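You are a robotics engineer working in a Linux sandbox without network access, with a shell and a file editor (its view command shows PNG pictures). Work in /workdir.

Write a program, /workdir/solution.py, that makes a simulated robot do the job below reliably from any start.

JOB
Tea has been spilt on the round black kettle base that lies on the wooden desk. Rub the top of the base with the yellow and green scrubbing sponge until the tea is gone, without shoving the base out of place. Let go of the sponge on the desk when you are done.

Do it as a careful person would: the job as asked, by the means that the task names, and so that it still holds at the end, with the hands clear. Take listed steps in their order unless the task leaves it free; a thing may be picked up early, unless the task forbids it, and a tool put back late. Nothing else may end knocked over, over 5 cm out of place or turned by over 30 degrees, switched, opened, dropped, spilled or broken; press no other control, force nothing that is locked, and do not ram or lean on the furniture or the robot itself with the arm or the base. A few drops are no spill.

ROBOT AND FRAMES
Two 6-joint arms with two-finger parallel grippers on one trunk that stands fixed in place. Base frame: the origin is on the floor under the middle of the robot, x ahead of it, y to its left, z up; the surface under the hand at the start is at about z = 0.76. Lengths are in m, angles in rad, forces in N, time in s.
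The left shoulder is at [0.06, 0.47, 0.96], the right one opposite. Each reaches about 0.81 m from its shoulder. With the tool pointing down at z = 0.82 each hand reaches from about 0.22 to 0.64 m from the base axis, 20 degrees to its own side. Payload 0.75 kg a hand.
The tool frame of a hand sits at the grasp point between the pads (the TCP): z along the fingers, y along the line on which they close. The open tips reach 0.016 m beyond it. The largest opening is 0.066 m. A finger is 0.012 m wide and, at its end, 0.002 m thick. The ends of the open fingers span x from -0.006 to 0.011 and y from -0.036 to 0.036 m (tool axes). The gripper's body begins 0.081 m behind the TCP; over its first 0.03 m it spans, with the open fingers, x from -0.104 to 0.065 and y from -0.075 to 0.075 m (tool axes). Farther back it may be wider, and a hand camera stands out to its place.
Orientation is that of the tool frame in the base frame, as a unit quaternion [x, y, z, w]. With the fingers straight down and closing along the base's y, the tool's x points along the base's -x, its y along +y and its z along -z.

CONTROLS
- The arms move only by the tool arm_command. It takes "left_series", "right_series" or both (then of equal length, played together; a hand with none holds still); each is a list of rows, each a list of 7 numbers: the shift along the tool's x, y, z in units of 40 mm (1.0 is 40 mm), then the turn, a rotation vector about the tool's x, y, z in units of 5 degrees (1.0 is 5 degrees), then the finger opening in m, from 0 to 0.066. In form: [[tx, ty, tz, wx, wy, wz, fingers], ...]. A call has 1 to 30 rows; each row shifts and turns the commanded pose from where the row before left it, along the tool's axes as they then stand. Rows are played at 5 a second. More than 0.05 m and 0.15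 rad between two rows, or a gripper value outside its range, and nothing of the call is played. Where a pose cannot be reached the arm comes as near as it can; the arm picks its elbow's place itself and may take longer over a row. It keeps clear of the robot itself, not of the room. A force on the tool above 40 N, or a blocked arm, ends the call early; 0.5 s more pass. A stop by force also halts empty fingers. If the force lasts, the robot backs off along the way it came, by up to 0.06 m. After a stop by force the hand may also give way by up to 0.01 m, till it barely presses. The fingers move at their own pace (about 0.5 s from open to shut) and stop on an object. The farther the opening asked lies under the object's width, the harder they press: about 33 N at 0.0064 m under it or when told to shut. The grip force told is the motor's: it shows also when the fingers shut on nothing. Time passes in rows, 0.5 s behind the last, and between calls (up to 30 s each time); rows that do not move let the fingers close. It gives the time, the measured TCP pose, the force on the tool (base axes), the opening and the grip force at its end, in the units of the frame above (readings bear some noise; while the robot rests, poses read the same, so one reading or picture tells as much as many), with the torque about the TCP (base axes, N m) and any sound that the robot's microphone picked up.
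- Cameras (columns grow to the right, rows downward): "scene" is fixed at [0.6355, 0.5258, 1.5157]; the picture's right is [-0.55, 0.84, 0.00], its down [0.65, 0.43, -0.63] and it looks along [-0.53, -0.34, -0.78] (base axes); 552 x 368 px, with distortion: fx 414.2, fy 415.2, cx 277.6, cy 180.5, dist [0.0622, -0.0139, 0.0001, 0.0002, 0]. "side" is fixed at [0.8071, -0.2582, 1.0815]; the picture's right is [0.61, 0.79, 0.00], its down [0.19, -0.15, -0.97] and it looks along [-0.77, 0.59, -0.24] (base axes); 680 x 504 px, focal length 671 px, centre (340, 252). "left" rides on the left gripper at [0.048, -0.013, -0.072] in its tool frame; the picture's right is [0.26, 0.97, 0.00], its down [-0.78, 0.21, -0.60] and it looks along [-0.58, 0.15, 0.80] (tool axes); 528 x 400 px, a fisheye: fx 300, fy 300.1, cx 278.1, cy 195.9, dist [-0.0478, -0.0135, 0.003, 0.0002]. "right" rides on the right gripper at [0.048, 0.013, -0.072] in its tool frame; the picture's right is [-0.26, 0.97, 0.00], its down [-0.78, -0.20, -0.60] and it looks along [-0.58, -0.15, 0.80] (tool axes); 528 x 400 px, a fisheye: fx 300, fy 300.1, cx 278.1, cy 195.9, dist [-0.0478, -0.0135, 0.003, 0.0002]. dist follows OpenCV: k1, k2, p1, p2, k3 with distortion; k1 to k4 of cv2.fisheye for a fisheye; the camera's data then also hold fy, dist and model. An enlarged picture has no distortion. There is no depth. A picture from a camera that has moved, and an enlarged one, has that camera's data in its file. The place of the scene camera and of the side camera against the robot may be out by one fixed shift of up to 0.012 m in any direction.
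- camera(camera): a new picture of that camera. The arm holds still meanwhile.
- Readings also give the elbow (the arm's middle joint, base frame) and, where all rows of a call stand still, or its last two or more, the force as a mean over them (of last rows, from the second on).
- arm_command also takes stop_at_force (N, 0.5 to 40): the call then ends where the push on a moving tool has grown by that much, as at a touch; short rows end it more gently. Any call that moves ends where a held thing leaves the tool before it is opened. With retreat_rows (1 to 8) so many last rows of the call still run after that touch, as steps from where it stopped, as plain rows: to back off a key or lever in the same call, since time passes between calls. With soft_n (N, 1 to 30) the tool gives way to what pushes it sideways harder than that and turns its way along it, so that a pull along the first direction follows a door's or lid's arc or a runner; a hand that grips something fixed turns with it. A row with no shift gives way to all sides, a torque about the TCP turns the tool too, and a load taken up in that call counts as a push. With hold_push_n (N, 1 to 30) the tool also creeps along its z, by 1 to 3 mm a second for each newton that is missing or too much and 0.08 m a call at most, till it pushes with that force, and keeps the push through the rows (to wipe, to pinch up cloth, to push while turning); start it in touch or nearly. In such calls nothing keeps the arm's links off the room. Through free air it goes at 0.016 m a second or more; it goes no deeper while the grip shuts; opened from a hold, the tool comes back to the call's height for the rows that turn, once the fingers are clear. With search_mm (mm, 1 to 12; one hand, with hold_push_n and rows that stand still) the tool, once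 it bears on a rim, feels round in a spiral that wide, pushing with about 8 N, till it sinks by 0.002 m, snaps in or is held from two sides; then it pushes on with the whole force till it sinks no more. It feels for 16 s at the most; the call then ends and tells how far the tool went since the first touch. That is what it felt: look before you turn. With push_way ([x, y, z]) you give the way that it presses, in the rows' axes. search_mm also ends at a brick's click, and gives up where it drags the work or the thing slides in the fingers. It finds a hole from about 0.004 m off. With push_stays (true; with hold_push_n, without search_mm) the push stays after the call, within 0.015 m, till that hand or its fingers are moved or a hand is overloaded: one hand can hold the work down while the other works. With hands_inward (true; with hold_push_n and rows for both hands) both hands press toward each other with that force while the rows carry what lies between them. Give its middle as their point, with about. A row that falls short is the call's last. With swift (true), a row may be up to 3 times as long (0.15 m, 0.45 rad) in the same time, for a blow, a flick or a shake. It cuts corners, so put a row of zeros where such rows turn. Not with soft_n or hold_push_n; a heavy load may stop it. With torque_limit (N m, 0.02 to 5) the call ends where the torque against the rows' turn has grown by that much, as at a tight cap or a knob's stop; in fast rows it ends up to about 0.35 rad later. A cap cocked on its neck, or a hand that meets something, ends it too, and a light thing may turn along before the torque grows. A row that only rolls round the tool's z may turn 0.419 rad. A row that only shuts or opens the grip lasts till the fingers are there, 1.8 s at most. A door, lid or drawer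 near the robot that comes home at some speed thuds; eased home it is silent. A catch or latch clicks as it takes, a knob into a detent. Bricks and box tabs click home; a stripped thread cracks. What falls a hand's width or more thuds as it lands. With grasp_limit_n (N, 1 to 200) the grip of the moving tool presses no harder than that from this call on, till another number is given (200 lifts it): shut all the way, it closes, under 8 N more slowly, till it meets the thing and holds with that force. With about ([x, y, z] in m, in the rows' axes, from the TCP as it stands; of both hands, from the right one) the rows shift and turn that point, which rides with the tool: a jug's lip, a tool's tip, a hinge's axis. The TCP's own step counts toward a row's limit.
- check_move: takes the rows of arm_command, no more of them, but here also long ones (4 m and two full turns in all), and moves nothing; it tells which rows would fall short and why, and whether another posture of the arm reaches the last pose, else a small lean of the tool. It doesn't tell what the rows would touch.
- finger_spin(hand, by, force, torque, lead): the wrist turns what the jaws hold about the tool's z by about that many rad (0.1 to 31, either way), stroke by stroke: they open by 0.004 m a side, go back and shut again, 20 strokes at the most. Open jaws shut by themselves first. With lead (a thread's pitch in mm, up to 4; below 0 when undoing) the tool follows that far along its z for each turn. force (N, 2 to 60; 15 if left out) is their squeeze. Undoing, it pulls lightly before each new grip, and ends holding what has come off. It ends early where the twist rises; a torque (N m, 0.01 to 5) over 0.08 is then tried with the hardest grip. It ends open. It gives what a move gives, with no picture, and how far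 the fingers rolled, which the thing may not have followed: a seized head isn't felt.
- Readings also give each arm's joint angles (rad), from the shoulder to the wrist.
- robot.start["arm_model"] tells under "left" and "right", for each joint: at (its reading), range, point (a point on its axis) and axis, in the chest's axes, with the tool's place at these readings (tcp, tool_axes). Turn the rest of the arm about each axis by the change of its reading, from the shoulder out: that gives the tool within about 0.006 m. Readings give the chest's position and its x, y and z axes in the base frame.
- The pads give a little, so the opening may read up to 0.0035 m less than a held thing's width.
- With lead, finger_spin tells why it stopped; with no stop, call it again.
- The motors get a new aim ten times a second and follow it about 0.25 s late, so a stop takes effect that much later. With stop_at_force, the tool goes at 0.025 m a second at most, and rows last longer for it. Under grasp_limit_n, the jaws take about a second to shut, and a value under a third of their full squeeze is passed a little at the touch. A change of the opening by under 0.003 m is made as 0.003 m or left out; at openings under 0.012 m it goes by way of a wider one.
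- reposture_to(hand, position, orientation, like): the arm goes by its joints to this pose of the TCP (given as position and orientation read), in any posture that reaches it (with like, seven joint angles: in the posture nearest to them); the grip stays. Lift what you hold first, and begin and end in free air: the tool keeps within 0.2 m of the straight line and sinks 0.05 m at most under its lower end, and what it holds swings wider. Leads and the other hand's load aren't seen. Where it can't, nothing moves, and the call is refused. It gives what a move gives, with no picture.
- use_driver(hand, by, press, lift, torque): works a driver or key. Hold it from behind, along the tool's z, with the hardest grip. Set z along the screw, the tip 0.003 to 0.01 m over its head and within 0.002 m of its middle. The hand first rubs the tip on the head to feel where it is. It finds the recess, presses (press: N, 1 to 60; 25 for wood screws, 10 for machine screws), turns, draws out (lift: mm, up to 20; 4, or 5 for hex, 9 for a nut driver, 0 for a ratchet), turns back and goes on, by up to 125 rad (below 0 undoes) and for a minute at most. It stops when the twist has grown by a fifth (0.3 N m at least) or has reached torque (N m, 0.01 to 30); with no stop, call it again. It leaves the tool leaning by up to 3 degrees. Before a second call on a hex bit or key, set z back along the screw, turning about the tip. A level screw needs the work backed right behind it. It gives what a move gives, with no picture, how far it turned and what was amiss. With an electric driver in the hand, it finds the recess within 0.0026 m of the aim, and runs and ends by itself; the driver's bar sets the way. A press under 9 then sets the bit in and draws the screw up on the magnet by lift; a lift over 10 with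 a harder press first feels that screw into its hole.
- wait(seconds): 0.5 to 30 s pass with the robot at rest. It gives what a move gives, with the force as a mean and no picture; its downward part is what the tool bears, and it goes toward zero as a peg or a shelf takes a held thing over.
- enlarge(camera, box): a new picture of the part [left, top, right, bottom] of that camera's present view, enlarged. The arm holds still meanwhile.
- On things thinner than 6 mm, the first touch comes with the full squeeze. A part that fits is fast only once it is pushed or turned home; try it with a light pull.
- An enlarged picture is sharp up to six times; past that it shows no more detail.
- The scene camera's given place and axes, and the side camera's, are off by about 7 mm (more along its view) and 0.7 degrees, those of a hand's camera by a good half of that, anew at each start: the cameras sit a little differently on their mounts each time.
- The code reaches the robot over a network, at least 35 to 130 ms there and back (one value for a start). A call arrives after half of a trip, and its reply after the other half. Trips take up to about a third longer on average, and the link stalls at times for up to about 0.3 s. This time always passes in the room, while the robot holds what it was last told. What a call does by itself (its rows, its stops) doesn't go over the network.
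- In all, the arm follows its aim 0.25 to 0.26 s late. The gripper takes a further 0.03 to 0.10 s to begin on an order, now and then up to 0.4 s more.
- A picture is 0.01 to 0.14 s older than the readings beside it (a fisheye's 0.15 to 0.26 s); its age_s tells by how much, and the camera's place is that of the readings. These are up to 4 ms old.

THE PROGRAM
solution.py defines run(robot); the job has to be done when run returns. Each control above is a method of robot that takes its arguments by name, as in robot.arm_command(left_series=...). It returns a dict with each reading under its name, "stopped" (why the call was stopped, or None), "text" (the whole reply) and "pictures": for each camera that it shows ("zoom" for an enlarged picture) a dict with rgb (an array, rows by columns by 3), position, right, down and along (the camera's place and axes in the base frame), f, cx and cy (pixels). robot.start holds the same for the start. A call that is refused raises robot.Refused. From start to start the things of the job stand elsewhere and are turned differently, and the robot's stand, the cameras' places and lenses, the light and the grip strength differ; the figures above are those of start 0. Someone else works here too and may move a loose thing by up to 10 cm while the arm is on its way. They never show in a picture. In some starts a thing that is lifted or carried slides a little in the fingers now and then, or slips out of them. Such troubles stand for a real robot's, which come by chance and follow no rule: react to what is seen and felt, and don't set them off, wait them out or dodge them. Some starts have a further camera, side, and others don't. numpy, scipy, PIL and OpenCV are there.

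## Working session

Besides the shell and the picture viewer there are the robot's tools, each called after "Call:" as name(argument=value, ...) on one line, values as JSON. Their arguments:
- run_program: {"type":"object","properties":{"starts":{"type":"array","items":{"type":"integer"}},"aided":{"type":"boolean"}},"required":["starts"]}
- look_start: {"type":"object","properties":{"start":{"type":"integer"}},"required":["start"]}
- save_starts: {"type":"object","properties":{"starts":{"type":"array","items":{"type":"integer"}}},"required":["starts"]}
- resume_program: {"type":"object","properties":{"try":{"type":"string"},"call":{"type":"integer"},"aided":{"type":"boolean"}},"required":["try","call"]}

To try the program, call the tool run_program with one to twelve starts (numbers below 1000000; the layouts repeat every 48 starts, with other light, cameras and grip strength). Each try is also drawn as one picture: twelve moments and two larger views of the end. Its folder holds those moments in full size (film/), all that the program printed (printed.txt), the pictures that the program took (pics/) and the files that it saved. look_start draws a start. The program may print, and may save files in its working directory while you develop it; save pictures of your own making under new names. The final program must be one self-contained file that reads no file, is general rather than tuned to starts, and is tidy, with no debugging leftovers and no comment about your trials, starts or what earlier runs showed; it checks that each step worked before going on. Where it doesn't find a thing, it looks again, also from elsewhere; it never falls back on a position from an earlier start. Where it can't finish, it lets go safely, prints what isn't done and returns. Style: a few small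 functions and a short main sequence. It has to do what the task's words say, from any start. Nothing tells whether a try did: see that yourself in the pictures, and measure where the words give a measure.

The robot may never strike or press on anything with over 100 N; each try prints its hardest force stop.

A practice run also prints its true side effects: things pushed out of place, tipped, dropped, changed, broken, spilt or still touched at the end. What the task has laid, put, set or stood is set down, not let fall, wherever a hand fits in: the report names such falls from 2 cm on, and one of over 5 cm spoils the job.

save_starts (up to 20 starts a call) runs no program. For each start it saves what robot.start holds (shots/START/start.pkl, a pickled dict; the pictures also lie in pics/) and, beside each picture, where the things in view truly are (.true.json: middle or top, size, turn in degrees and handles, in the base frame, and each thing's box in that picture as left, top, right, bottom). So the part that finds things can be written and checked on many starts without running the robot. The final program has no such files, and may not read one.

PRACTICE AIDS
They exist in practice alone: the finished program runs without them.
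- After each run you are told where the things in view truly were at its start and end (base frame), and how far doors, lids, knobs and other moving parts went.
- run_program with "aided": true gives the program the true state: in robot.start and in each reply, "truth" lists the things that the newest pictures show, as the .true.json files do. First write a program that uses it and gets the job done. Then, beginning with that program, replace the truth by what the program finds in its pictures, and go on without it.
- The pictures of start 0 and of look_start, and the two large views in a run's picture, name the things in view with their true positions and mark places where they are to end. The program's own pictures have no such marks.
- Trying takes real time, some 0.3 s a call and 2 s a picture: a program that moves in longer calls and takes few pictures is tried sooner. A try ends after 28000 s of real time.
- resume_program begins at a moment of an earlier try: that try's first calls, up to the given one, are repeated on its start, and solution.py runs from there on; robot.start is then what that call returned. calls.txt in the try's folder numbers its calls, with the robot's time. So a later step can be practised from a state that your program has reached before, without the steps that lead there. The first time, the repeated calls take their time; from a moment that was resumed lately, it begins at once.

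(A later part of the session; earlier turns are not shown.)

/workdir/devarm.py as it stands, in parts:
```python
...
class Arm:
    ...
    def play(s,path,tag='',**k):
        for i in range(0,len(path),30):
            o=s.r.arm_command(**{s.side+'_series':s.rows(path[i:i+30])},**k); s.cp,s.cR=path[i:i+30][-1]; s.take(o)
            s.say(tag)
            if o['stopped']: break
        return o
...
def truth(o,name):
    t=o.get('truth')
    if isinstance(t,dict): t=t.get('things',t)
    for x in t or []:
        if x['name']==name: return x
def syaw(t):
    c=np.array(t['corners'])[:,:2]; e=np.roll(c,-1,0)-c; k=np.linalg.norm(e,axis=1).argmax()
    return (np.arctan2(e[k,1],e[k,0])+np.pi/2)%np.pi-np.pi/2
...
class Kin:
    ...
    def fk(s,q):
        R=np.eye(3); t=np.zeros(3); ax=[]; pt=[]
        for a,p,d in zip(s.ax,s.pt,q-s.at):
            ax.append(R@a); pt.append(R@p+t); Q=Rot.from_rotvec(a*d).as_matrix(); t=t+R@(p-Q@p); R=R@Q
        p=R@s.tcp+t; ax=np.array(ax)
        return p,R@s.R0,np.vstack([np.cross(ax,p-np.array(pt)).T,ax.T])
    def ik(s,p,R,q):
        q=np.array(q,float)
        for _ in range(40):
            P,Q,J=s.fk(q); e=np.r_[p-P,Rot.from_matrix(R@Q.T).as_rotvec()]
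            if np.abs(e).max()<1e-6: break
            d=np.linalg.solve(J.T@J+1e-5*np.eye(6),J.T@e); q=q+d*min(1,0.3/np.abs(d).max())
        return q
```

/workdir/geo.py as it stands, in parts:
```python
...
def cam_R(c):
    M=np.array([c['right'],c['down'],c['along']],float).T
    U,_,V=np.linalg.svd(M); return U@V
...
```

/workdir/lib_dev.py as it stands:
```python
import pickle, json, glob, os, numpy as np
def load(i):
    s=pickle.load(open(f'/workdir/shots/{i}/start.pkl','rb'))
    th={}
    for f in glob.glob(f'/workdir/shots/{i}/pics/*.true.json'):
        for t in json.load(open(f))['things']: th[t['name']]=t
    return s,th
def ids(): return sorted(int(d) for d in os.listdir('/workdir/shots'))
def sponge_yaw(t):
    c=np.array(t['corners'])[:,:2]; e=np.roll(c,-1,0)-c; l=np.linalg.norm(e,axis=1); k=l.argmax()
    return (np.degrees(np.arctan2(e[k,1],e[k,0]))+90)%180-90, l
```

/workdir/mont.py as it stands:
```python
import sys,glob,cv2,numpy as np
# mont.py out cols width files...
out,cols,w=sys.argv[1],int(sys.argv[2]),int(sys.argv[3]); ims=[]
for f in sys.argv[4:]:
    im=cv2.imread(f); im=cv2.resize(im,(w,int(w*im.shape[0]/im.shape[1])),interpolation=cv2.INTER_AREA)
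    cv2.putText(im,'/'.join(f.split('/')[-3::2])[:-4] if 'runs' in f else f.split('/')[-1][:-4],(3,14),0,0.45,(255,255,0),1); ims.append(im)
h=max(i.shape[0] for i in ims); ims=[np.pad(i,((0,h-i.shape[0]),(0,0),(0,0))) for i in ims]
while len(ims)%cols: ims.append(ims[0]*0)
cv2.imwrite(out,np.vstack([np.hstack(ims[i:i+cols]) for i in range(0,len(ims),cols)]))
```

Call:
run_program(starts=[3,5])

```text
start 3: the program ran to its end; ended at 88 s after 62 calls; force stops 0; side effects: none; picture: runs/006_start3/film.png
truly, at the start (base frame, m): sponge middle [0.29, 0.03, 0.776]; gooseneck holder middle [0.493, 0.389, 0.801], turned -90.0 degrees; soldering iron middle [0.591, 0.463, 0.869], turned -6.0 degrees; kettle base middle [0.44, 0.12, 0.771], turned -90.0 degrees; usb stick middle [0.534, 0.449, 0.764], turned 110.0 degrees; parts bag middle [0.635, 0.29, 0.77], turned -75.0 degrees; iron cord middle [0.604, 0.127, 0.795]; small measuring cup middle [0.625, 0.415, 0.785], turned -90.0 degrees; needle-nose pliers middle [0.456, 0.498, 0.765], turned -140.0 degrees; cordless drill trigger middle [0.74, 0.357, 0.935], slid to -0.0 (shut 0.0, open 0.008); screwdriver middle [0.667, 0.506, 1.055], turned -90.0 degrees; cordless drill middle [0.74, 0.334, 0.885], turned 180.0 degrees; soldering station power switch middle [0.61, -0.154, 0.819], turned to -12.0 degrees (shut -12.0, open 12.0); drill chuck middle [0.74, 0.427, 0.982], turned to -0.0 degrees (shut 0.0, open 360.0); soldering station heat dial middle [0.606, -0.116, 0.788], turned to 0.0 degrees (shut 0.0, open 180.0); solder reel middle [0.562, -0.21, 0.796], turned -90.0 degrees
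truly, at the end (base frame, m): sponge middle [0.29, 0.03, 0.776]; kettle base middle [0.44, 0.12, 0.771], turned -90.0 degrees; iron cord middle [0.604, 0.127, 0.795]; solder reel middle [0.562, -0.21, 0.796], turned -90.0 degrees; soldering station middle [0.673, -0.11, 0.805], turned -90.0 degrees; parts bag middle [0.635, 0.29, 0.77], turned -75.0 degrees; flux brush middle [0.515, -0.51, 0.769], turned -90.0 degrees; lithium cell middle [0.548, -0.431, 0.769], turned -85.0 degrees; gooseneck holder middle [0.493, 0.389, 0.801], turned -90.0 degrees; driver board middle [0.555, -0.31, 0.764], turned -82.0 degrees; test cradle clamp middle [0.6, -0.543, 0.847], turned to 105.0 degrees (shut 0.0, open 105.0); lithium cell middle [0.61, -0.441, 0.769], turned -85.0 degrees; usb stick middle [0.534, 0.449, 0.764], turned 110.0 degrees
truly, parts that move: cordless drill trigger slides from 0 (shut) to 8 (open) mm: -0 at the start, -0 to -0 on the way, -0 at the end; soldering station power switch turns from -12 (shut) to 12 (open) degrees: -12 at the start, -12 to -12 on the way, -12 at the end; drill chuck turns from 0 (shut) to 360 (open) degrees: -0 at the start, -0 to -0 on the way, -0 at the end; soldering station heat dial turns from 0 (shut) to 180 (open) degrees: 0 at the start, 0 to 0 on the way, 0 at the end; test cradle clamp turns from 0 (shut) to 105 (open) degrees: 105 at the start, 105 to 105 on the way, 105 at the end

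start 5: the program ran to its end; ended at 88 s after 62 calls; force stops 0; side effects: none; picture: runs/006_start5/film.png
truly, at the start (base frame, m): sponge middle [0.284, -0.046, 0.776]; soldering iron middle [0.541, 0.463, 0.869], turned -6.0 degrees; soldering station power switch middle [0.56, -0.154, 0.819], turned to -12.0 degrees (shut -12.0, open 12.0); soldering station heat dial middle [0.556, -0.116, 0.788], turned to 0.0 degrees (shut 0.0, open 180.0); gooseneck holder middle [0.443, 0.389, 0.801], turned -90.0 degrees; kettle base middle [0.39, 0.12, 0.771], turned -90.0 degrees; solder reel middle [0.512, -0.21, 0.796], turned -90.0 degrees; cordless drill trigger middle [0.69, 0.357, 0.935], slid to -0.0 (shut 0.0, open 0.008); iron cord middle [0.554, 0.127, 0.795]; parts bag middle [0.585, 0.29, 0.77], turned -75.0 degrees; drill chuck middle [0.69, 0.427, 0.982], turned to -0.0 degrees (shut 0.0, open 360.0); usb stick middle [0.484, 0.449, 0.764], turned 110.0 degrees; soldering station middle [0.623, -0.11, 0.805], turned -90.0 degrees; small measuring cup middle [0.575, 0.415, 0.785], turned -90.0 degrees; cordless drill middle [0.69, 0.334, 0.885], turned 180.0 degrees; driver board middle [0.505, -0.31, 0.764], turned -82.0 degrees
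truly, at the end (base frame, m): sponge middle [0.284, -0.046, 0.776]; kettle base middle [0.39, 0.12, 0.771], turned -90.0 degrees; iron cord middle [0.554, 0.127, 0.795]; soldering station heat dial middle [0.556, -0.116, 0.788], turned to 0.0 degrees (shut 0.0, open 180.0); soldering station power switch middle [0.56, -0.154, 0.819], turned to -12.0 degrees (shut -12.0, open 12.0); solder reel middle [0.512, -0.21, 0.796], turned -90.0 degrees; soldering station middle [0.623, -0.11, 0.805], turned -90.0 degrees; parts bag middle [0.585, 0.29, 0.77], turned -75.0 degrees; lithium cell middle [0.498, -0.431, 0.769], turned -85.0 degrees; flux brush middle [0.465, -0.51, 0.769], turned -90.0 degrees; driver board middle [0.505, -0.31, 0.764], turned -82.0 degrees; gooseneck holder middle [0.443, 0.389, 0.801], turned -90.0 degrees; test cradle clamp middle [0.55, -0.543, 0.847], turned to 105.0 degrees (shut 0.0, open 105.0); lithium cell middle [0.56, -0.441, 0.769], turned -85.0 degrees; usb stick middle [0.484, 0.449, 0.764], turned 110.0 degrees; soldering iron middle [0.541, 0.463, 0.869], turned -6.0 degrees
truly, parts that move: soldering station power switch turns from -12 (shut) to 12 (open) degrees: -12 at the start, -12 to -12 on the way, -12 at the end; soldering station heat dial turns from 0 (shut) to 180 (open) degrees: 0 at the start, 0 to 0 on the way, 0 at the end; cordless drill trigger slides from 0 (shut) to 8 (open) mm: -0 at the start, -0 to -0 on the way, -0 at the end; drill chuck turns from 0 (shut) to 360 (open) degrees: -0 at the start, -0 to -0 on the way, -0 at the end; test cradle clamp turns from 0 (shut) to 105 (open) degrees: 105 at the start, 105 to 105 on the way, 105 at the end
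```

```bash
cd /workdir; cat > plot.py <<'E'
import cv2,numpy as np
def scatter(x,y,c=None,title='',W=300,H=260,line=False):
    x=np.asarray(x,float);y=np.asarray(y,float); im=np.full((H,W,3),255,np.uint8)
    x0,x1,y0,y1=x.min(),x.max()+1e-9,y.min(),y.max()+1e-9
    f=lambda a,b:(int(30+(a-x0)/(x1-x0)*(W-40)),int(H-20-(b-y0)/(y1-y0)*(H-40)))
    cv2.line(im,f(0,y0),f(0,y1),(200,)*3);cv2.line(im,f(x0,0),f(x1,0),(200,)*3)
    for i in range(len(x)):
        cv2.circle(im,f(x[i],y[i]),2,[(0,0,255),(0,160,0),(255,0,0),(0,0,0)][0 if c is None else int(c[i])%4],-1)
    for t,p in ((title,(60,12)),(f'{y1:.3g}',(0,22)),(f'{y0:.3g}',(0,H-22)),(f'{x0:.3g}',(25,H-4)),(f'{x1:.3g}',(W-40,H-4))): cv2.putText(im,t,p,0,0.4,(0,0,0))
    return im
E
cat > v3.py <<'E'
from devarm import *; import glob; from plot import *
rows=[]
for r,f in enumerate(sorted(glob.glob('runs/*/rec.pkl'))[-2:]):
    st,rec=pickle.load(open(f,'rb')); K=Kin(st,'left'); Q=[];C=[]
    for cp,cR,p,R,q,F,s in rec:
        q=q[K.J]; Q.append(q); C.append(K.ik(cp,cR,q))
    print('fk err',np.abs([K.fk(r[4][K.J])[0]-r[2] for r in rec]).max(0))
    Q=np.array(Q);C=np.array(C)
    rows.append(np.hstack([scatter((C[2:,j]-Q[1:-1,j])*1000,(C[2:,j]-Q[2:,j])*1000,c=np.arange(60)//20,title=f'j{j}') for j in range(6)]))
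cv2.imwrite('my/a.png',np.vstack(rows))
E
python3 v3.py
```

```text
fk err [0.0007 0.0008 0.0008]
fk err [0.0008 0.0008 0.001 ]
```

View /workdir/my/a.png

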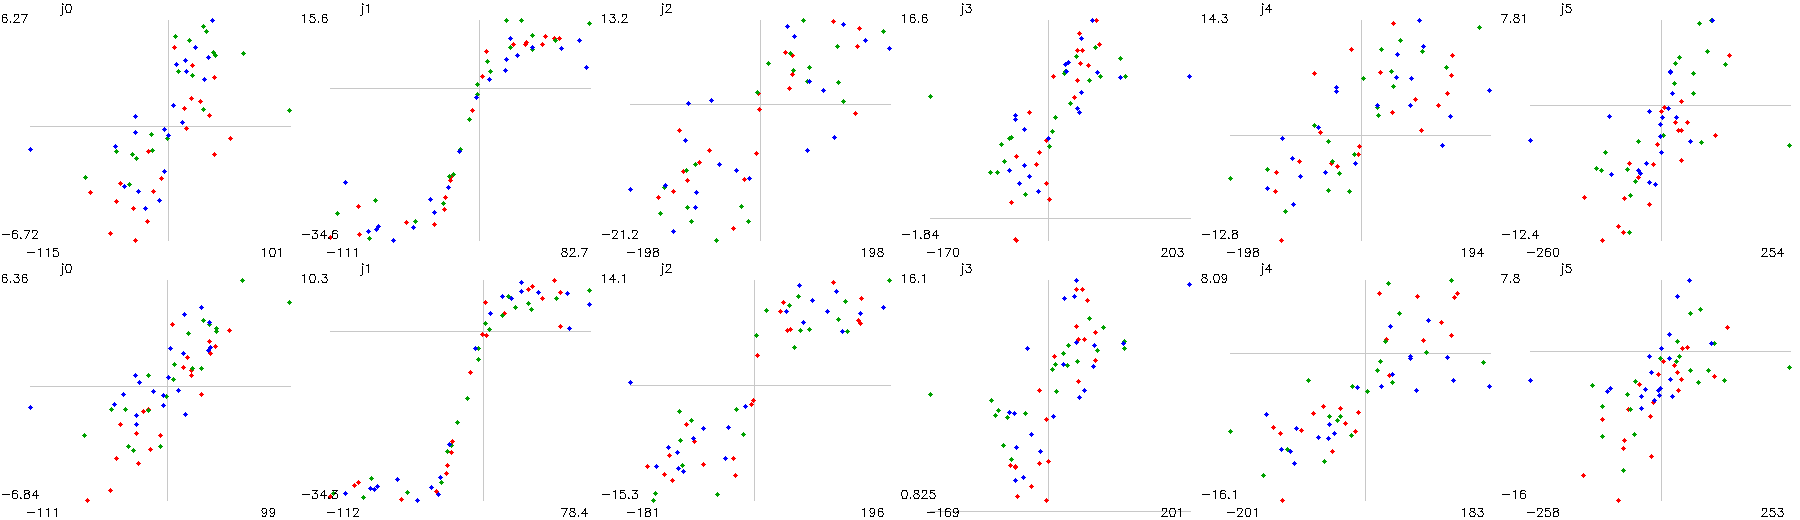

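```bash
cd /workdir; cat > v4.py <<'E'
from lib_dev import *; from geo import *
from scipy.spatial.transform import Rotation as Rot
from scipy.ndimage import map_coordinates
np.set_printoptions(precision=4,suppress=True,linewidth=160)
print({(c['f'],c['cx'],c['cy'],c['rgb'].shape) for i in ids() for n,c in load(i)[0]['pictures'].items() if n in('left','right')})
def mount(s,side):
    c=s['pictures'][side]; R=Rot.from_quat(s[side+'_orientation']).as_matrix()
    return R.T@(c['position']-s[side+'_position']), R.T@cam_R(c)
for side in ('left','right'):
    M=[mount(load(i)[0],side) for i in ids()]
    print(side,np.mean([m[0] for m in M],0),np.std([m[0] for m in M],0),np.mean([m[1] for m in M],0).T.ravel(),np.std([m[1] for m in M],0).max())
def rays(c,uv):
    p=cv2.fisheye.undistortPoints(np.array(uv,float).reshape(-1,1,2),np.array([[c['f'],0,c['cx']],[0,c['fy'],c['cy']],[0,0,1]]),np.array(c['dist'])).reshape(-1,2)
    return np.c_[p,np.ones(len(p))]
s=load(0)[0]; c=s['pictures']['left']; t,R=mount(s,'left')
A=[(150,114.3),(185.3,109),(183.7,134),(173.3,155)]; B=[(405,172.7),(372.7,153.7),(361.7,176),(364,200)]
def match(gray,poly):
    poly=np.array(poly,float)-0.33; pts=[];ns=[]
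    for a,b in zip(poly[:-1],poly[1:]):
        d=(b-a)/np.linalg.norm(b-a); n=np.array([d[1],-d[0]])
        for u in np.linspace(.08,.92,10): pts.append(a+(b-a)*u); ns.append(n)
    pts=np.array(pts); ns=np.array(ns)
    if ((pts-poly.mean(0))*ns).sum()<0: ns=-ns
    g=np.arange(-30,30.1,.5); S=np.stack(np.meshgrid(g,g),-1).reshape(-1,1,2)
    f=lambda P:map_coordinates(gray,[P[...,1],P[...,0]],order=1)
    sc=np.clip(f(pts+S+1.5*ns)-f(pts+S-1.5*ns),-.3,1).mean(1); k=sc.argmax(); return S[k,0],sc[k]
res={}
for side in ('left','right'):
  for i in ids():
    c=load(i)[0]['pictures'][side]; g=np.log(c['rgb'].max(2)+10.)
    if side=='right': g=g[:,::-1]; g=np.roll(g,int(round(2*c['cx']-527)),1)
    res.setdefault(side,[]).append(np.r_[np.r_[match(g,A)],np.r_[match(g,B)]])
  v=np.array(res[side]); ok=(v[:,2]>.6)&(v[:,5]>.6); print(side,ok.sum(),v[ok].mean(0),v[ok].std(0),v[ok].min(0),v[ok].max(0)); res[side]=v[ok]
v=np.vstack(list(res.values())); m=v.mean(0); print(m, np.std(v[:,:2]-v[:,3:5],0))
c=s['pictures']['left']
for poly,sh,y in ((A,m[:2],-.033),(B,m[3:5],.033)):
    d=rays(c,np.array(poly)-.33+sh)@R.T; print(t+d*((y-t[1])/d[:,1])[:,None])
dA=rays(c,np.array(A)-.33+m[:2])@R.T; dB=rays(c,np.array(B)-.33+m[3:5])@R.T
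for d in (dA,dB): print(t+d*((.016-t[2])/d[:,2])[:,None])
E
python3 v4.py
```

```text
{(300.0, 278.1, 195.9, (400, 528, 3))}
left [ 0.0481 -0.0126 -0.0722] [0.0005 0.0005 0.0002] [ 0.2562  0.9666 -0.0005 -0.7759  0.2054 -0.5965 -0.5765  0.1532  0.8026] 0.0014032028690004565
right [ 0.0482  0.0132 -0.0714] [0.0009 0.0007 0.0006] [-0.2559  0.9667  0.0003 -0.7759 -0.2053 -0.5965 -0.5766 -0.1529  0.8026] 0.0010859337559982446
left 33 [-0.1061  5.0152  0.8621  3.8485  7.3182  0.9393] [7.9969 7.199  0.1224 7.9282 6.5364 0.0711] [-14.5    -10.       0.6165 -11.5     -6.       0.6535] [16.     24.      0.9984 20.5    23.      1.    ]
right 57 [0.9035 7.4737 0.9684 2.4123 8.4298 0.8766] [7.0115 8.1582 0.0575 7.9902 6.8129 0.0902] [-17.5     -9.5      0.7652 -14.      -7.       0.6424] [17.     23.      1.     27.     21.      0.9967]
[0.5333 6.5722 0.9294 2.9389 8.0222 0.8996] [7.2245 2.4176]
[[ 0.0209 -0.033  -0.0163]
 [ 0.0083 -0.033   0.018 ]
 [-0.0025 -0.033   0.0204]
 [-0.004  -0.033   0.0081]]
[[ 0.0172  0.033  -0.0085]
 [ 0.0097  0.033   0.0143]
 [-0.0001  0.033   0.0144]
 [-0.0035  0.033   0.0047]]
[[ 0.0049 -0.0449  0.016 ]
 [ 0.0091 -0.0325  0.016 ]
 [-0.0001 -0.032   0.016 ]
 [-0.0092 -0.0351  0.016 ]]
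[[ 0.0052  0.0504  0.016 ]
 [ 0.0089  0.0339  0.016 ]
 [-0.001   0.0338  0.016 ]
 [-0.0112  0.0396  0.016 ]]
```

```bash
cd /workdir; cat > core.py <<'E'
import cv2
import numpy as np
from scipy.ndimage import map_coordinates
from scipy.optimize import least_squares
from scipy.spatial.transform import Rotation

DESK_Z = 0.76
SPONGE = np.array([0.093, 0.063, 0.030])     # length, width and height of the green face
SPONGE_CORNER = 0.007
BASE_RADIUS, BASE_HEIGHT = 0.0895, 0.023
OPEN = 0.066
TIP = np.array([0.004, 0.0, 0.016])          # midway between the fingertips, tool axes
UP = np.array([0.0, 0.0, 1.0])
# Outlines of the two open fingertips as the left camera sees them, in the plane of the tips.
TIP_OUTLINES = np.array([[[0.0049, -0.0449], [0.009, -0.0325], [-0.0003, -0.032], [-0.0092, -0.0351]],
                         [[0.0052, 0.0504], [0.009, 0.0339], [-0.0008, 0.0338], [-0.0112, 0.0396]]])


def turn(vector):
    return Rotation.from_rotvec(vector).as_matrix()


def turn_vector(matrix):
    return Rotation.from_matrix(matrix).as_rotvec()


def heading(angle):
    return np.array([np.cos(angle), np.sin(angle), 0.0])


def fingers_down(yaw):
    """Tool axes with the fingers straight down and the hand camera looking towards yaw."""
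    return np.column_stack([-heading(yaw), heading(yaw + np.pi / 2), -UP])


class View:
    """A picture with its camera."""

    def __init__(self, picture):
        self.rgb = picture["rgb"]
        self.position = np.array(picture["position"], float)
        axes = np.array([picture["right"], picture["down"], picture["along"]], float).T
        self.axes = Rotation.from_matrix(axes).as_matrix()
        self.focal = np.array([picture["f"], picture.get("fy", picture["f"])])
        self.centre = np.array([picture["cx"], picture["cy"]])
        self.fisheye = picture.get("model") == "fisheye"
        dist = np.array(picture.get("dist", np.zeros(5)), float)
        self.angles = np.linspace(0, 1.35 if self.fisheye else 0.9, 400)
        plain = self.angles if self.fisheye else np.tan(self.angles)
        terms = dist[:4] if self.fisheye else dist[[0, 1, 4]]
        self.radii = plain * (1 + sum(k * plain ** (2 * i + 2) for i, k in enumerate(terms)))

    def pixels(self, points):
        local = (points - self.position) @ self.axes
        off_axis = np.linalg.norm(local[..., :2], axis=-1) + 1e-12
        radius = np.interp(np.arctan2(off_axis, local[..., 2]), self.angles, self.radii, right=9.0)
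        return local[..., :2] * (radius / off_axis)[..., None] * self.focal + self.centre

    def rays(self, pixels):
        flat = (pixels - self.centre) / self.focal
        radius = np.linalg.norm(flat, axis=-1) + 1e-12
        angle = np.interp(radius, self.radii, self.angles)
        local = np.concatenate([flat * (np.sin(angle) / radius)[..., None], np.cos(angle)[..., None]], -1)
        return local @ self.axes.T

    def inside(self, pixels, margin=0):
        return np.all((pixels >= margin) & (pixels <= np.array(self.rgb.shape[1::-1]) - 1 - margin), axis=-1)


def on_plane(origin, rays, z):
    return origin + rays * ((z - origin[2]) / np.minimum(rays[..., 2], -0.02))[..., None]


def sample(image, pixels):
    return map_coordinates(image, [pixels[..., 1], pixels[..., 0]], order=1, mode="nearest")


def colours(view):
    return cv2.GaussianBlur(view.rgb.astype(np.float32), (0, 0), 0.7).transpose(2, 0, 1)


def green_mask(view):
    red, green, blue = colours(view)
    return ((green > 1.12 * red) & (green > 1.08 * blue) & (green > 30)).astype(np.uint8)


def camera_offset(side, view, position, axes, brightness):
    """Shift of a hand camera on its mount (tool axes), from where it sees the open fingertips."""
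    image = np.log(brightness + 10.0)
    steps = np.arange(-32, 32.1, 1.0)
    shifts = np.stack(np.meshgrid(steps, steps), -1).reshape(-1, 1, 2)
    tips, seen, scores = [], [], []
    for outline in TIP_OUTLINES * [1, 1 if side == "left" else -1]:
        points = position + np.column_stack([outline, np.full(4, TIP[2])]) @ axes.T
        corners = view.pixels(points)
        along = np.repeat(np.diff(corners, axis=0), 10, axis=0)
        edge = np.repeat(corners[:-1], 10, axis=0) + along * np.tile(np.linspace(0.08, 0.92, 10), 3)[:, None]
        outward = along[:, ::-1] * [1, -1] / np.linalg.norm(along, axis=1)[:, None]
        outward *= 1.5 * np.sign(np.sum((edge - corners.mean(0)) * outward))
        contrast = sample(image, edge + shifts + outward) - sample(image, edge + shifts - outward)
        score = (np.clip(contrast, -0.3, 0.7) + 0.1 * contrast).mean(1)
        tips.append(points[1:3].mean(0))
        seen.append(view.pixels(tips[-1]) + shifts[score.argmax(), 0])
        scores.append(score.max())
    fit = least_squares(lambda shift: (view.pixels(np.array(tips) - axes @ shift) - seen).ravel(),
                        np.zeros(3), x_scale=0.001)
    return fit.x, min(scores), np.abs(fit.fun).max()


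def fit_sponge(view, tcp, outline):
    """Fit the sponge's top face to outline pixels of a near view; this also gives the hand's true lean."""
    rays = view.rays(outline)
    top = DESK_Z + SPONGE[2]

    def misfit(x):
        level = turn([x[4], x[5], 0])
        points = on_plane(tcp + level @ (view.position - tcp), rays @ level.T, x[2]) - x[:3]
        beyond = np.abs((points @ turn(UP * x[3]))[:, :2]) - SPONGE[:2] / 2 + SPONGE_CORNER
        distance = np.linalg.norm(np.maximum(beyond, 0), axis=1) + np.minimum(beyond.max(1), 0) - SPONGE_CORNER
        return np.r_[distance * 1000, (x[2] - top) * 60, x[4:] * 15]

    (x, y), size, angle = cv2.minAreaRect(on_plane(view.position, rays, top)[:, :2].astype(np.float32))
    fits = [least_squares(misfit, [x, y, top, np.radians(angle) + quarter, 0, 0], loss="soft_l1", f_scale=0.5,
                          x_scale=[0.001] * 3 + [0.02] * 3) for quarter in (0, np.pi / 2)]
    best = min(fits, key=lambda fit: fit.cost)
    return best.x, np.mean(np.abs(best.fun[:-3]))


def sponge_outline(view):
    mask = green_mask(view)
    contours, _ = cv2.findContours(mask, cv2.RETR_EXTERNAL, cv2.CHAIN_APPROX_NONE)
    outline = max(contours, key=cv2.contourArea)[:, 0]
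    dark = cv2.dilate((colours(view).max(0) < 60).astype(np.uint8), np.ones((7, 7), np.uint8))
    keep = view.inside(outline, 3) & (dark[outline[:, 1], outline[:, 0]] == 0)
    return outline[keep][::3].astype(float)
E
cat > v5.py <<'E'
from core import *; import pickle,sys
np.set_printoptions(precision=4,suppress=True,linewidth=160)
MT=np.array([0.0481,-0.0128,-0.072]); MR=Rotation.from_matrix(np.array([0.2562,0.9666,0,-0.7759,0.2054,-0.5965,-0.5765,0.153,0.8026]).reshape(3,3).T).as_matrix()
for d in sys.argv[1:]:
  L=[(t,View(o['pictures']['left'])) for t,o in pickle.load(open(d+'/log.pkl','rb')) if 'left' in o['pictures']]
  for tag,v in L[:4]:
    R=v.axes@MR.T; p=v.position-R@MT
    off=camera_offset('left',v,p,R,v.rgb.max(2)); v.position=v.position+R@off[0]
    x,e=fit_sponge(v,p,sponge_outline(v)); print(tag,p,off,'\n    ',x[:3],np.degrees(x[3:]).round(1),round(e,2))
E
python3 v5.py runs/004_start3 runs/005_start3
```

```text
h95 [0.3241 0.0794 0.9561] (array([-0.001 ,  0.0012,  0.001 ]), np.float64(0.7257786326446302), np.float64(0.2908122767372845)) 
     [0.288  0.0306 0.7898] [178.6   0.5  -0.7] 0.2
h0.88 [0.3079 0.0622 0.8898] (array([-0.0008,  0.0014,  0.0003]), np.float64(0.6965504837152275), np.float64(0.6510437854523445)) 
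     [0.2875 0.0297 0.7892] [178.8   0.   -0.3] 0.15
h0.84 [0.309  0.0603 0.8498] (array([-0.001 ,  0.0012,  0.001 ]), np.float64(0.6585467469271313), np.float64(0.29081227673131593)) 
     [0.2884 0.0299 0.7905] [178.7  -0.2  -0.5] 0.14
h0.82 [0.309  0.0604 0.8297] (array([-0.0008,  0.0014,  0.0003]), np.float64(0.7115354872999177), np.float64(0.6510437860415834)) 
     [0.2881 0.0312 0.7897] [178.7   0.2  -0.4] 0.1
h90 [0.291  0.0302 0.9015] (array([-0.001 ,  0.0012,  0.001 ]), np.float64(0.5606396869287876), np.float64(0.29081227681641053)) 
     [0.2866 0.0242 0.7901] [178.7  -0.8  -0. ] 0.18
h82 [0.2887 0.0304 0.8181] (array([-0.001 ,  0.0012,  0.001 ]), np.float64(0.8032113938824655), np.float64(0.290812276572467)) 
     [0.2891 0.0301 0.7914] [179.    0.   -0.5] 0.12
in1 [0.2904 0.0274 0.8048] (array([-0.0008,  0.0014,  0.0003]), np.float64(0.7981009512395147), np.float64(0.651043785843541)) 
     [0.2889 0.0308 0.791 ] [178.9   0.4  -0.1] 0.23
in2 [0.2917 0.0262 0.794 ] (array([-0.001 ,  0.0012,  0.001 ]), np.float64(0.8021419583474707), np.float64(0.2908122766914971)) 
     [0.2524 0.0605 0.8641] [76.   0.1 -0.4] 0.0
```

```bash
cd /workdir; cat >> core.py <<'E'


PLAY = np.array([0.003, 0.020, 0.010, 0.004, 0.005, 0.003])   # how far each joint trails its command
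REAL = [0, 1, 3, 4, 5, 6]


class Hand:
    def __init__(self, robot, side):
        self.robot, self.side, self.grip = robot, side, OPEN
        start, model = robot.start, robot.start["arm_model"][side]
        chest, chest_axes = np.array(start["chest position"]), np.array(start["chest axes"])
        self.rest = np.array(model["at"])[REAL]
        self.limits = np.array(model["range"])[REAL]
        self.pivots = chest + np.array(model["point"])[REAL] @ chest_axes
        self.hinges = np.array(model["axis"])[REAL] @ chest_axes
        self.hinges /= np.linalg.norm(self.hinges, axis=1)[:, None]
        self.rest_tcp = chest + np.array(model["tcp"]) @ chest_axes
        self.rest_axes = Rotation.from_matrix((np.array(model["tool_axes"]) @ chest_axes).T).as_matrix()
        self.lag = np.zeros(6)
        self.read(start)
        view = View(start["pictures"][side])
        self.mount = (view.position - self.position) @ self.axes, self.axes.T @ view.axes
        self.offset = np.zeros(3)
        self.brightest = view.rgb.max(2)

    def read(self, reply):
        self.reply = reply
        self.joints = np.array(reply[self.side + "_joint angles"])[REAL]
        self.position = np.array(reply[self.side + "_position"])
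        self.axes = Rotation.from_quat(reply[self.side + "_orientation"]).as_matrix()
        self.force = np.array(reply[self.side + "_contact_force"])
        self.opening, self.squeeze = reply[self.side + "_opening"], reply[self.side + "_finger_force"]

    def forward(self, joints):
        axes, origin, hinges, pivots = np.eye(3), np.zeros(3), [], []
        for hinge, pivot, step in zip(self.hinges, self.pivots, turn(self.hinges * (joints - self.rest)[:, None])):
            hinges.append(axes @ hinge)
            pivots.append(axes @ pivot + origin)
            origin, axes = origin + axes @ (pivot - step @ pivot), axes @ step
        tcp = axes @ self.rest_tcp + origin
        return tcp, axes @ self.rest_axes, np.hstack([np.cross(hinges, tcp - pivots), hinges]).T

    def inverse(self, position, axes, joints):
        for _ in range(30):
            tcp, now, jacobian = self.forward(joints)
            error = np.r_[position - tcp, turn_vector(axes @ now.T)]
            if np.abs(error).max() < 2e-5:
                break
            step = np.linalg.solve(jacobian.T @ jacobian + 1e-5 * np.eye(6), jacobian.T @ error)
            joints = np.clip(joints + step * min(1, 0.3 / np.abs(step).max()), *self.limits.T)
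        return joints

    def follow(self, poses, contact=False, **options):
        """Play poses, one a row, leading each joint by its play. Tells why it stopped early, if it did."""
        for first in range(0, len(poses), 30):
            joints, lag, rows = self.joints, self.lag, []
            at, at_axes, _ = self.forward(joints + lag)
            for position, axes in poses[first:first + 30]:
                wanted = self.inverse(position, axes, joints)
                lag = np.clip(lag + 8 * (wanted - joints), -PLAY, PLAY)
                to, to_axes, _ = self.forward(wanted + lag)
                rows.append([*((to - at) @ at_axes / 0.04), *np.degrees(turn_vector(at_axes.T @ to_axes)) / 5, self.grip])
                joints, at, at_axes = wanted, to, to_axes
            reply = self.robot.arm_command(**{self.side + "_series": np.array(rows).tolist()}, **options)
            self.read(reply)
            self.lag = np.zeros(6) if reply["stopped"] else np.clip(joints + lag - self.joints, -PLAY, PLAY)
            if reply["stopped"]:
                return reply["stopped"]
        return None

    def move(self, position, axes=None, step=0.025, **options):
        axes = self.axes if axes is None else axes
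        return self.follow(line((self.position, self.axes), (position, axes), step), **options)

    def set_grip(self, opening, rows=3, **options):
        self.grip = opening
        self.read(self.robot.arm_command(**{self.side + "_series": [[0] * 6 + [opening]] * rows}, **options))

    def look(self):
        self.shot = self.robot.camera(camera=self.side)
        view = View(self.shot["pictures"][self.side])
        self.axes = view.axes @ self.mount[1].T
        self.position = view.position - self.axes @ self.mount[0]
        if self.opening > OPEN - 0.001:
            self.brightest = np.maximum(self.brightest, view.rgb.max(2))
            self.offset, score, err = camera_offset(self.side, view, self.position, self.axes, self.brightest)
        view.position += self.axes @ self.offset
        return view


def line(start, end, step):
    shift, twist = np.asarray(end[0]) - start[0], turn_vector(start[1].T @ end[1])
    count = int(np.ceil(max(np.linalg.norm(shift) / step, np.linalg.norm(twist) / 0.09, 1)))
    return [(start[0] + shift * k / count, start[1] @ turn(twist * k / count)) for k in range(1, count + 1)]
E
cat > dbg.py <<'E'
from core import *
from devarm import truth, syaw
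np.set_printoptions(precision=4,suppress=True,linewidth=170)
def say(h,tag,p=None,R=None):
    s=f"{tag:7s} t={h.reply['t']:.0f} p={h.position}"
    if p is not None: s+=f" e={((h.position-p)*1000).round(1)}"
    if R is not None: s+=f" eR={np.degrees(turn_vector(h.axes@R.T)).round(1)}"
    print(s,f"F={h.force} op={h.opening} gf={h.squeeze}",h.reply['stopped'] or '')
def measure(h,near):
    v=h.look(); x,e=fit_sponge(v,h.position,sponge_outline(v)); x[3]=(x[3]-near+np.pi/2)%np.pi-np.pi/2+near
    return x,e
E
cat > solution.py <<'E'
import sys; sys.path.insert(0,'/workdir')
from dbg import *
def run(robot):
    b=Hand(robot,'right'); b.move([0.28,-0.36,1.05])
    a=Hand(robot,'left')
    sp=truth(robot.start,'sponge'); c=np.array(sp['centre']); y=syaw(sp)
    a.move(c*[1,1,0]+[0,0,0.87]-0.02*heading(y),fingers_down(y))
    x,e=measure(a,y); print(x[:3],np.degrees(x[3:]),e,a.offset)
    for off in (0,0.0015,-0.0015,0.003,-0.003):
        for i in range(3):
            R=turn([x[4],x[5],0]).T@fingers_down(x[3]); p=x[:3]+heading(x[3]+np.pi/2)*off+UP*0.028+heading(x[3])*0.004
            if i and np.linalg.norm((a.position-p)[:2])<0.001: break
            a.move(p,R,step=0.012); say(a,'over',p,R)
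            x,e=measure(a,y); print('    ',x[:3],np.degrees(x[3:]).round(1),round(e,2))
        p=p-UP*0.036; a.move(p,R,step=0.006); say(a,f'in {off}',p,R); a.look(); print('   ',truth(a.shot,'sponge'))
        a.move(p+UP*0.045,R); x,e=measure(a,y)
E
```

```text
(no output)
```

Call:
run_program(starts=[5], aided=true)

```text
start 5: the program ran to its end; ended at 78 s after 53 calls; force stops 0; side effects: sponge is still touched; picture: runs/007_start5/film.png
truly, at the start (base frame, m): sponge middle [0.284, -0.046, 0.776]; soldering iron middle [0.541, 0.463, 0.869], turned -6.0 degrees; soldering station power switch middle [0.56, -0.154, 0.819], turned to -12.0 degrees (shut -12.0, open 12.0); soldering station heat dial middle [0.556, -0.116, 0.788], turned to 0.0 degrees (shut 0.0, open 180.0); gooseneck holder middle [0.443, 0.389, 0.801], turned -90.0 degrees; kettle base middle [0.39, 0.12, 0.771], turned -90.0 degrees; solder reel middle [0.512, -0.21, 0.796], turned -90.0 degrees; cordless drill trigger middle [0.69, 0.357, 0.935], slid to -0.0 (shut 0.0, open 0.008); iron cord middle [0.554, 0.127, 0.795]; parts bag middle [0.585, 0.29, 0.77], turned -75.0 degrees; drill chuck middle [0.69, 0.427, 0.982], turned to -0.0 degrees (shut 0.0, open 360.0); usb stick middle [0.484, 0.449, 0.764], turned 110.0 degrees; soldering station middle [0.623, -0.11, 0.805], turned -90.0 degrees; small measuring cup middle [0.575, 0.415, 0.785], turned -90.0 degrees; cordless drill middle [0.69, 0.334, 0.885], turned 180.0 degrees; driver board middle [0.505, -0.31, 0.764], turned -82.0 degrees
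truly, at the end (base frame, m): sponge middle [0.282, 0.008, 0.788]; kettle base middle [0.39, 0.12, 0.771], turned -90.0 degrees; soldering station heat dial middle [0.556, -0.116, 0.788], turned to 0.0 degrees (shut 0.0, open 180.0); iron cord middle [0.554, 0.127, 0.795]; soldering station power switch middle [0.56, -0.154, 0.819], turned to -12.0 degrees (shut -12.0, open 12.0); solder reel middle [0.512, -0.21, 0.796], turned -90.0 degrees; soldering station middle [0.623, -0.11, 0.805], turned -90.0 degrees; lithium cell middle [0.498, -0.431, 0.769], turned -85.0 degrees; flux brush middle [0.465, -0.51, 0.769], turned -90.0 degrees; driver board middle [0.505, -0.31, 0.764], turned -82.0 degrees; test cradle clamp middle [0.55, -0.543, 0.847], turned to 105.0 degrees (shut 0.0, open 105.0); lithium cell middle [0.56, -0.441, 0.769], turned -85.0 degrees; parts bag middle [0.585, 0.29, 0.77], turned -75.0 degrees; plywood tag middle [0.595, -0.32, 0.762], turned -96.0 degrees; gooseneck holder middle [0.443, 0.389, 0.801], turned -90.0 degrees
truly, parts that move: soldering station power switch turns from -12 (shut) to 12 (open) degrees: -12 at the start, -12 to -12 on the way, -12 at the end; soldering station heat dial turns from 0 (shut) to 180 (open) degrees: 0 at the start, 0 to 0 on the way, 0 at the end; cordless drill trigger slides from 0 (shut) to 8 (open) mm: -0 at the start, -0 to -0 on the way, -0 at the end; drill chuck turns from 0 (shut) to 360 (open) degrees: -0 at the start, -0 to -0 on the way, -0 at the end; test cradle clamp turns from 0 (shut) to 105 (open) degrees: 105 at the start, 105 to 105 on the way, 105 at the end
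0.017, 0.789], [0.246, -0.041, 0.789]], 'top_z': 0.792}
over    t=38 p=[ 0.2796 -0.006   0.8261] e=[-0.9 -0.4  0.2] eR=[ 0.5 -0.2 -0.1] F=[-8.3 19.3  2.1] op=0.0659 gf=0.1 
     [ 0.2822 -0.0099  0.9007] [-116.8   -0.2    0.4] 0.0
over    t=40 p=[ 0.2776 -0.0151  0.9284] e=[-1.4 -2.3 -0.3] eR=[-0.4 -0.3 -0.7] F=[-1.6  3.3 -8.5] op=0.0659 gf=0.1 
     [ 0.2837 -0.0038  0.7936] [-164.5   -1.4   -1.1] 0.21
over    t=43 p=[ 0.2783 -0.0024  0.8203] e=[-1.1  1.  -1.3] eR=[0.  0.1 0.4] F=[ 2.7 -5.4  5.3] op=0.0659 gf=0.1 
     [ 0.2818 -0.0055  0.8939] [-117.3   -0.2    0.4] 0.0
in -0.0015 t=45 p=[ 0.2774 -0.004   0.7877] e=[-2.  -0.6  2.1] eR=[ 0.  -0.1 -0.6] F=[-6.6 14.4  6.8] op=0.0659 gf=0.0 
    {'name': 'sponge', 'centre': [0.283, -0.007, 0.783], 'corners': [[0.333, -0.03, 0.786], [0.321, 0.034, 0.783], [0.232, 0.015, 0.782], [0.248, -0.048, 0.785]], 'top_z': 0.809}
over    t=49 p=[ 0.2842 -0.0108  0.9273] e=[ 0.5 -0.6  0.3] eR=[ 0.1 -0.3 -0.4] F=[-1.2  5.  -9. ] op=0.0659 gf=0.0 
     [ 0.2846 -0.0006  0.7935] [-166.2   -1.1   -1.3] 0.2
over    t=52 p=[ 0.2815 -0.0048  0.8233] e=[ 0.  -0.3  1.8] eR=[-0.1  0.1  0.7] F=[ 3.3 -5.5  5.3] op=0.0659 gf=0.2 
     [ 0.3185 -0.0311  0.8965] [-67.6  -0.2   0.4] 0.0
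over    t=57 p=[ 0.3243 -0.0341  0.9235] e=[ 1.5 -0.4 -1. ] eR=[ 0.1  0.2 -0.1] F=[-15.5  30.2  -6.5] op=0.0659 gf=0.1 
     [ 0.284  -0.004   0.7915] [-166.2   -1.6   -1.9] 0.18
in 0.003 t=59 p=[ 0.3229 -0.0335  0.8831] e=[ 0.1  0.2 -5.4] eR=[0.6 0.  0.6] F=[ 16.8 -31.8   1.2] op=0.0659 gf=0.0 
    {'name': 'sponge', 'centre': [0.282, 0.001, 0.776], 'corners': [[0.332, -0.02, 0.763], [0.32, 0.039, 0.763], [0.233, 0.021, 0.763], [0.245, -0.038, 0.763]], 'top_z': 0.792}
over    t=66 p=[ 0.2819 -0.0025  0.8222] e=[ 0.1 -0.7  1.3] eR=[ 0.  -0.1 -0.1] F=[ 2.8 -5.3  4.3] op=0.0659 gf=0.1 
     [0.3548 0.0644 0.8944] [-74.7  -0.1   0.4] 0.0
over    t=70 p=[0.3532 0.0607 0.9207] e=[ 0.2  0.9 -1.7] eR=[-0.1  0.1 -0.3] F=[-1.3  2.6 -8.4] op=0.0659 gf=0.0 
     [0.2876 0.0017 0.7919] [-165.6    0.4   -1.1] 1.47
over    t=74 p=[0.286  0.0009 0.821 ] e=[ 3.1 -2.7  1.1] eR=[-0.3 -0.3  0.3] F=[-5.6 13.2  3.9] op=0.0659 gf=0.1 
     [0.289  0.0002 0.894 ] [-118.1   -0.2    0.4] 0.0
in -0.003 t=77 p=[0.2836 0.0019 0.784 ] e=[ 0.7 -1.7  0.1] eR=[-0.2 -0.4 -0. ] F=[ 3.2 -4.6  4.7] op=0.0659 gf=0.1 
    {'name': 'sponge', 'centre': [0.282, 0.001, 0.776], 'corners': [[0.332, -0.019, 0.763], [0.32, 0.04, 0.763], [0.232, 0.022, 0.789], [0.244, -0.037, 0.763]], 'top_z': 0.792}
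```

```bash
cd /workdir; d=$(ls -d runs/* | tail -1); head -24 $d/printed.txt | cut -c1-200; python3 mont.py my/a.png 6 320 $(ls $d/pics/*.png | grep -v /000_)
```

```text
[ 0.2829 -0.0468  0.789 ] [-82.2183  -0.4555  -0.3308] 0.18196911140033584 [ 0.0043  0.0028 -0.001 ]
over    t=9 p=[ 0.2828 -0.0496  0.8077] e=[-0.6  1.2 -9.3] eR=[ 1.   0.3 -0.4] F=[-11.2  27.3   1.1] op=0.0659 gf=0.2 
     [ 0.2193 -0.0086  0.8819] [-153.5   -0.4   -0.1] 0.0
over    t=13 p=[ 0.2127 -0.0096  0.9012] e=[-3.   0.7 -8.7] eR=[ 1.1  0.1 -0.2] F=[  5.5 -16.8  -2.2] op=0.0659 gf=0.0 
     [ 0.2769 -0.0413  0.7929] [-81.8  -1.7   0.2] 0.18
over    t=16 p=[ 0.2775 -0.0447  0.8202] e=[ 0.   0.6 -0.7] eR=[ 0.2 -0.  -0.3] F=[-11.9  27.5   0.4] op=0.0659 gf=0.1 
     [ 0.2769 -0.0418  0.7898] [-81.1  -1.   -0.3] 0.15
in 0    t=19 p=[ 0.2772 -0.0444  0.7833] e=[-0.3  0.9 -1.6] eR=[0.5 0.1 0.3] F=[-0.3  1.7  4.3] op=0.0659 gf=0.1 
    {'name': 'sponge', 'centre': [0.278, -0.043, 0.776], 'corners': [[0.312, -0.084, 0.763], [0.303, 0.005, 0.777], [0.243, -0.001, 0.763], [0.253, -0.09, 0.763]], 'top_z': 0.792}
over    t=22 p=[ 0.2724 -0.0509  0.8359] e=[-0.3 -1.3  0.6] eR=[-0.  -0.2 -0.1] F=[-6.  29.2  0.4] op=0.0659 gf=0.0 
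     [0.2551 0.0324 0.9041] [-159.8   -0.3   -0.4] 0.0
over    t=26 p=[0.2525 0.0303 0.934 ] e=[0.6 0.7 1.9] eR=[-0.5 -0.1  0.3] F=[ -2.    2.9 -10.3] op=0.0659 gf=0.0 
     [0.3381 0.096  1.0088] [-104.1   -0.2    0.4] 0.0
over    t=29 p=[0.3398 0.0938 1.0413] e=[1.2 2.  4.5] eR=[-0.5 -0.2 -0. ] F=[-12.4  16.  -10.2] op=0.0659 gf=0.0 
     [ 0.2902 -0.0053  0.7966] [-164.1   -1.3   -0.8] 0.35
in 0.0015 t=31 p=[0.3395 0.0931 1.0016] e=[0.9 1.3 0.8] eR=[-0.  -0.1  0.5] F=[ 3.4 -4.   6.7] op=0.0659 gf=0.1 
    {'name': 'sponge', 'centre': [0.282, -0.002, 0.776], 'corners': [[0.333, -0.021, 0.777], [0.319, 0.037, 0.789], [0.232, 0.017, 0.789], [0.246, -0.041, 0.789]], 'top_z': 0.792}
over    t=38 p=[ 0.2796 -0.006   0.8261] e=[-0.9 -0.4  0.2] eR=[ 0.5 -0.2 -0.1] F=[-8.3 19.3  2.1] op=0.0659 gf=0.1 
     [ 0.2822 -0.0099  0.9007] [-116.8   -0.2    0.4] 0.0
over    t=40 p=[ 0.2776 -0.0151  0.9284] e=[-1.4 -2.3 -0.3] eR=[-0.4 -0.3 -0.7] F=[-1.6  3.3 -8.5] op=0.0659 gf=0.1 
     [ 0.2837 -0.0038  0.7936] [-164.5   -1.4   -1.1] 0.21
over    t=43 p=[ 0.2783 -0.0024  0.8203] e=[-1.1  1.  -1.3] eR=[0.  0.1 0.4] F=[ 2.7 -5.4  5.3] op=0.0659 gf=0.1 
     [ 0.2818 -0.0055  0.8939] [-117.3   -0.2    0.4] 0.0
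in -0.0015 t=45 p=[ 0.2774 -0.004   0.7877] e=[-2.  -0.6  2.1] eR=[ 0.  -0.1 -0.6] F=[-6.6 14.4  6.8] op=0.0659 gf=0.0 
```

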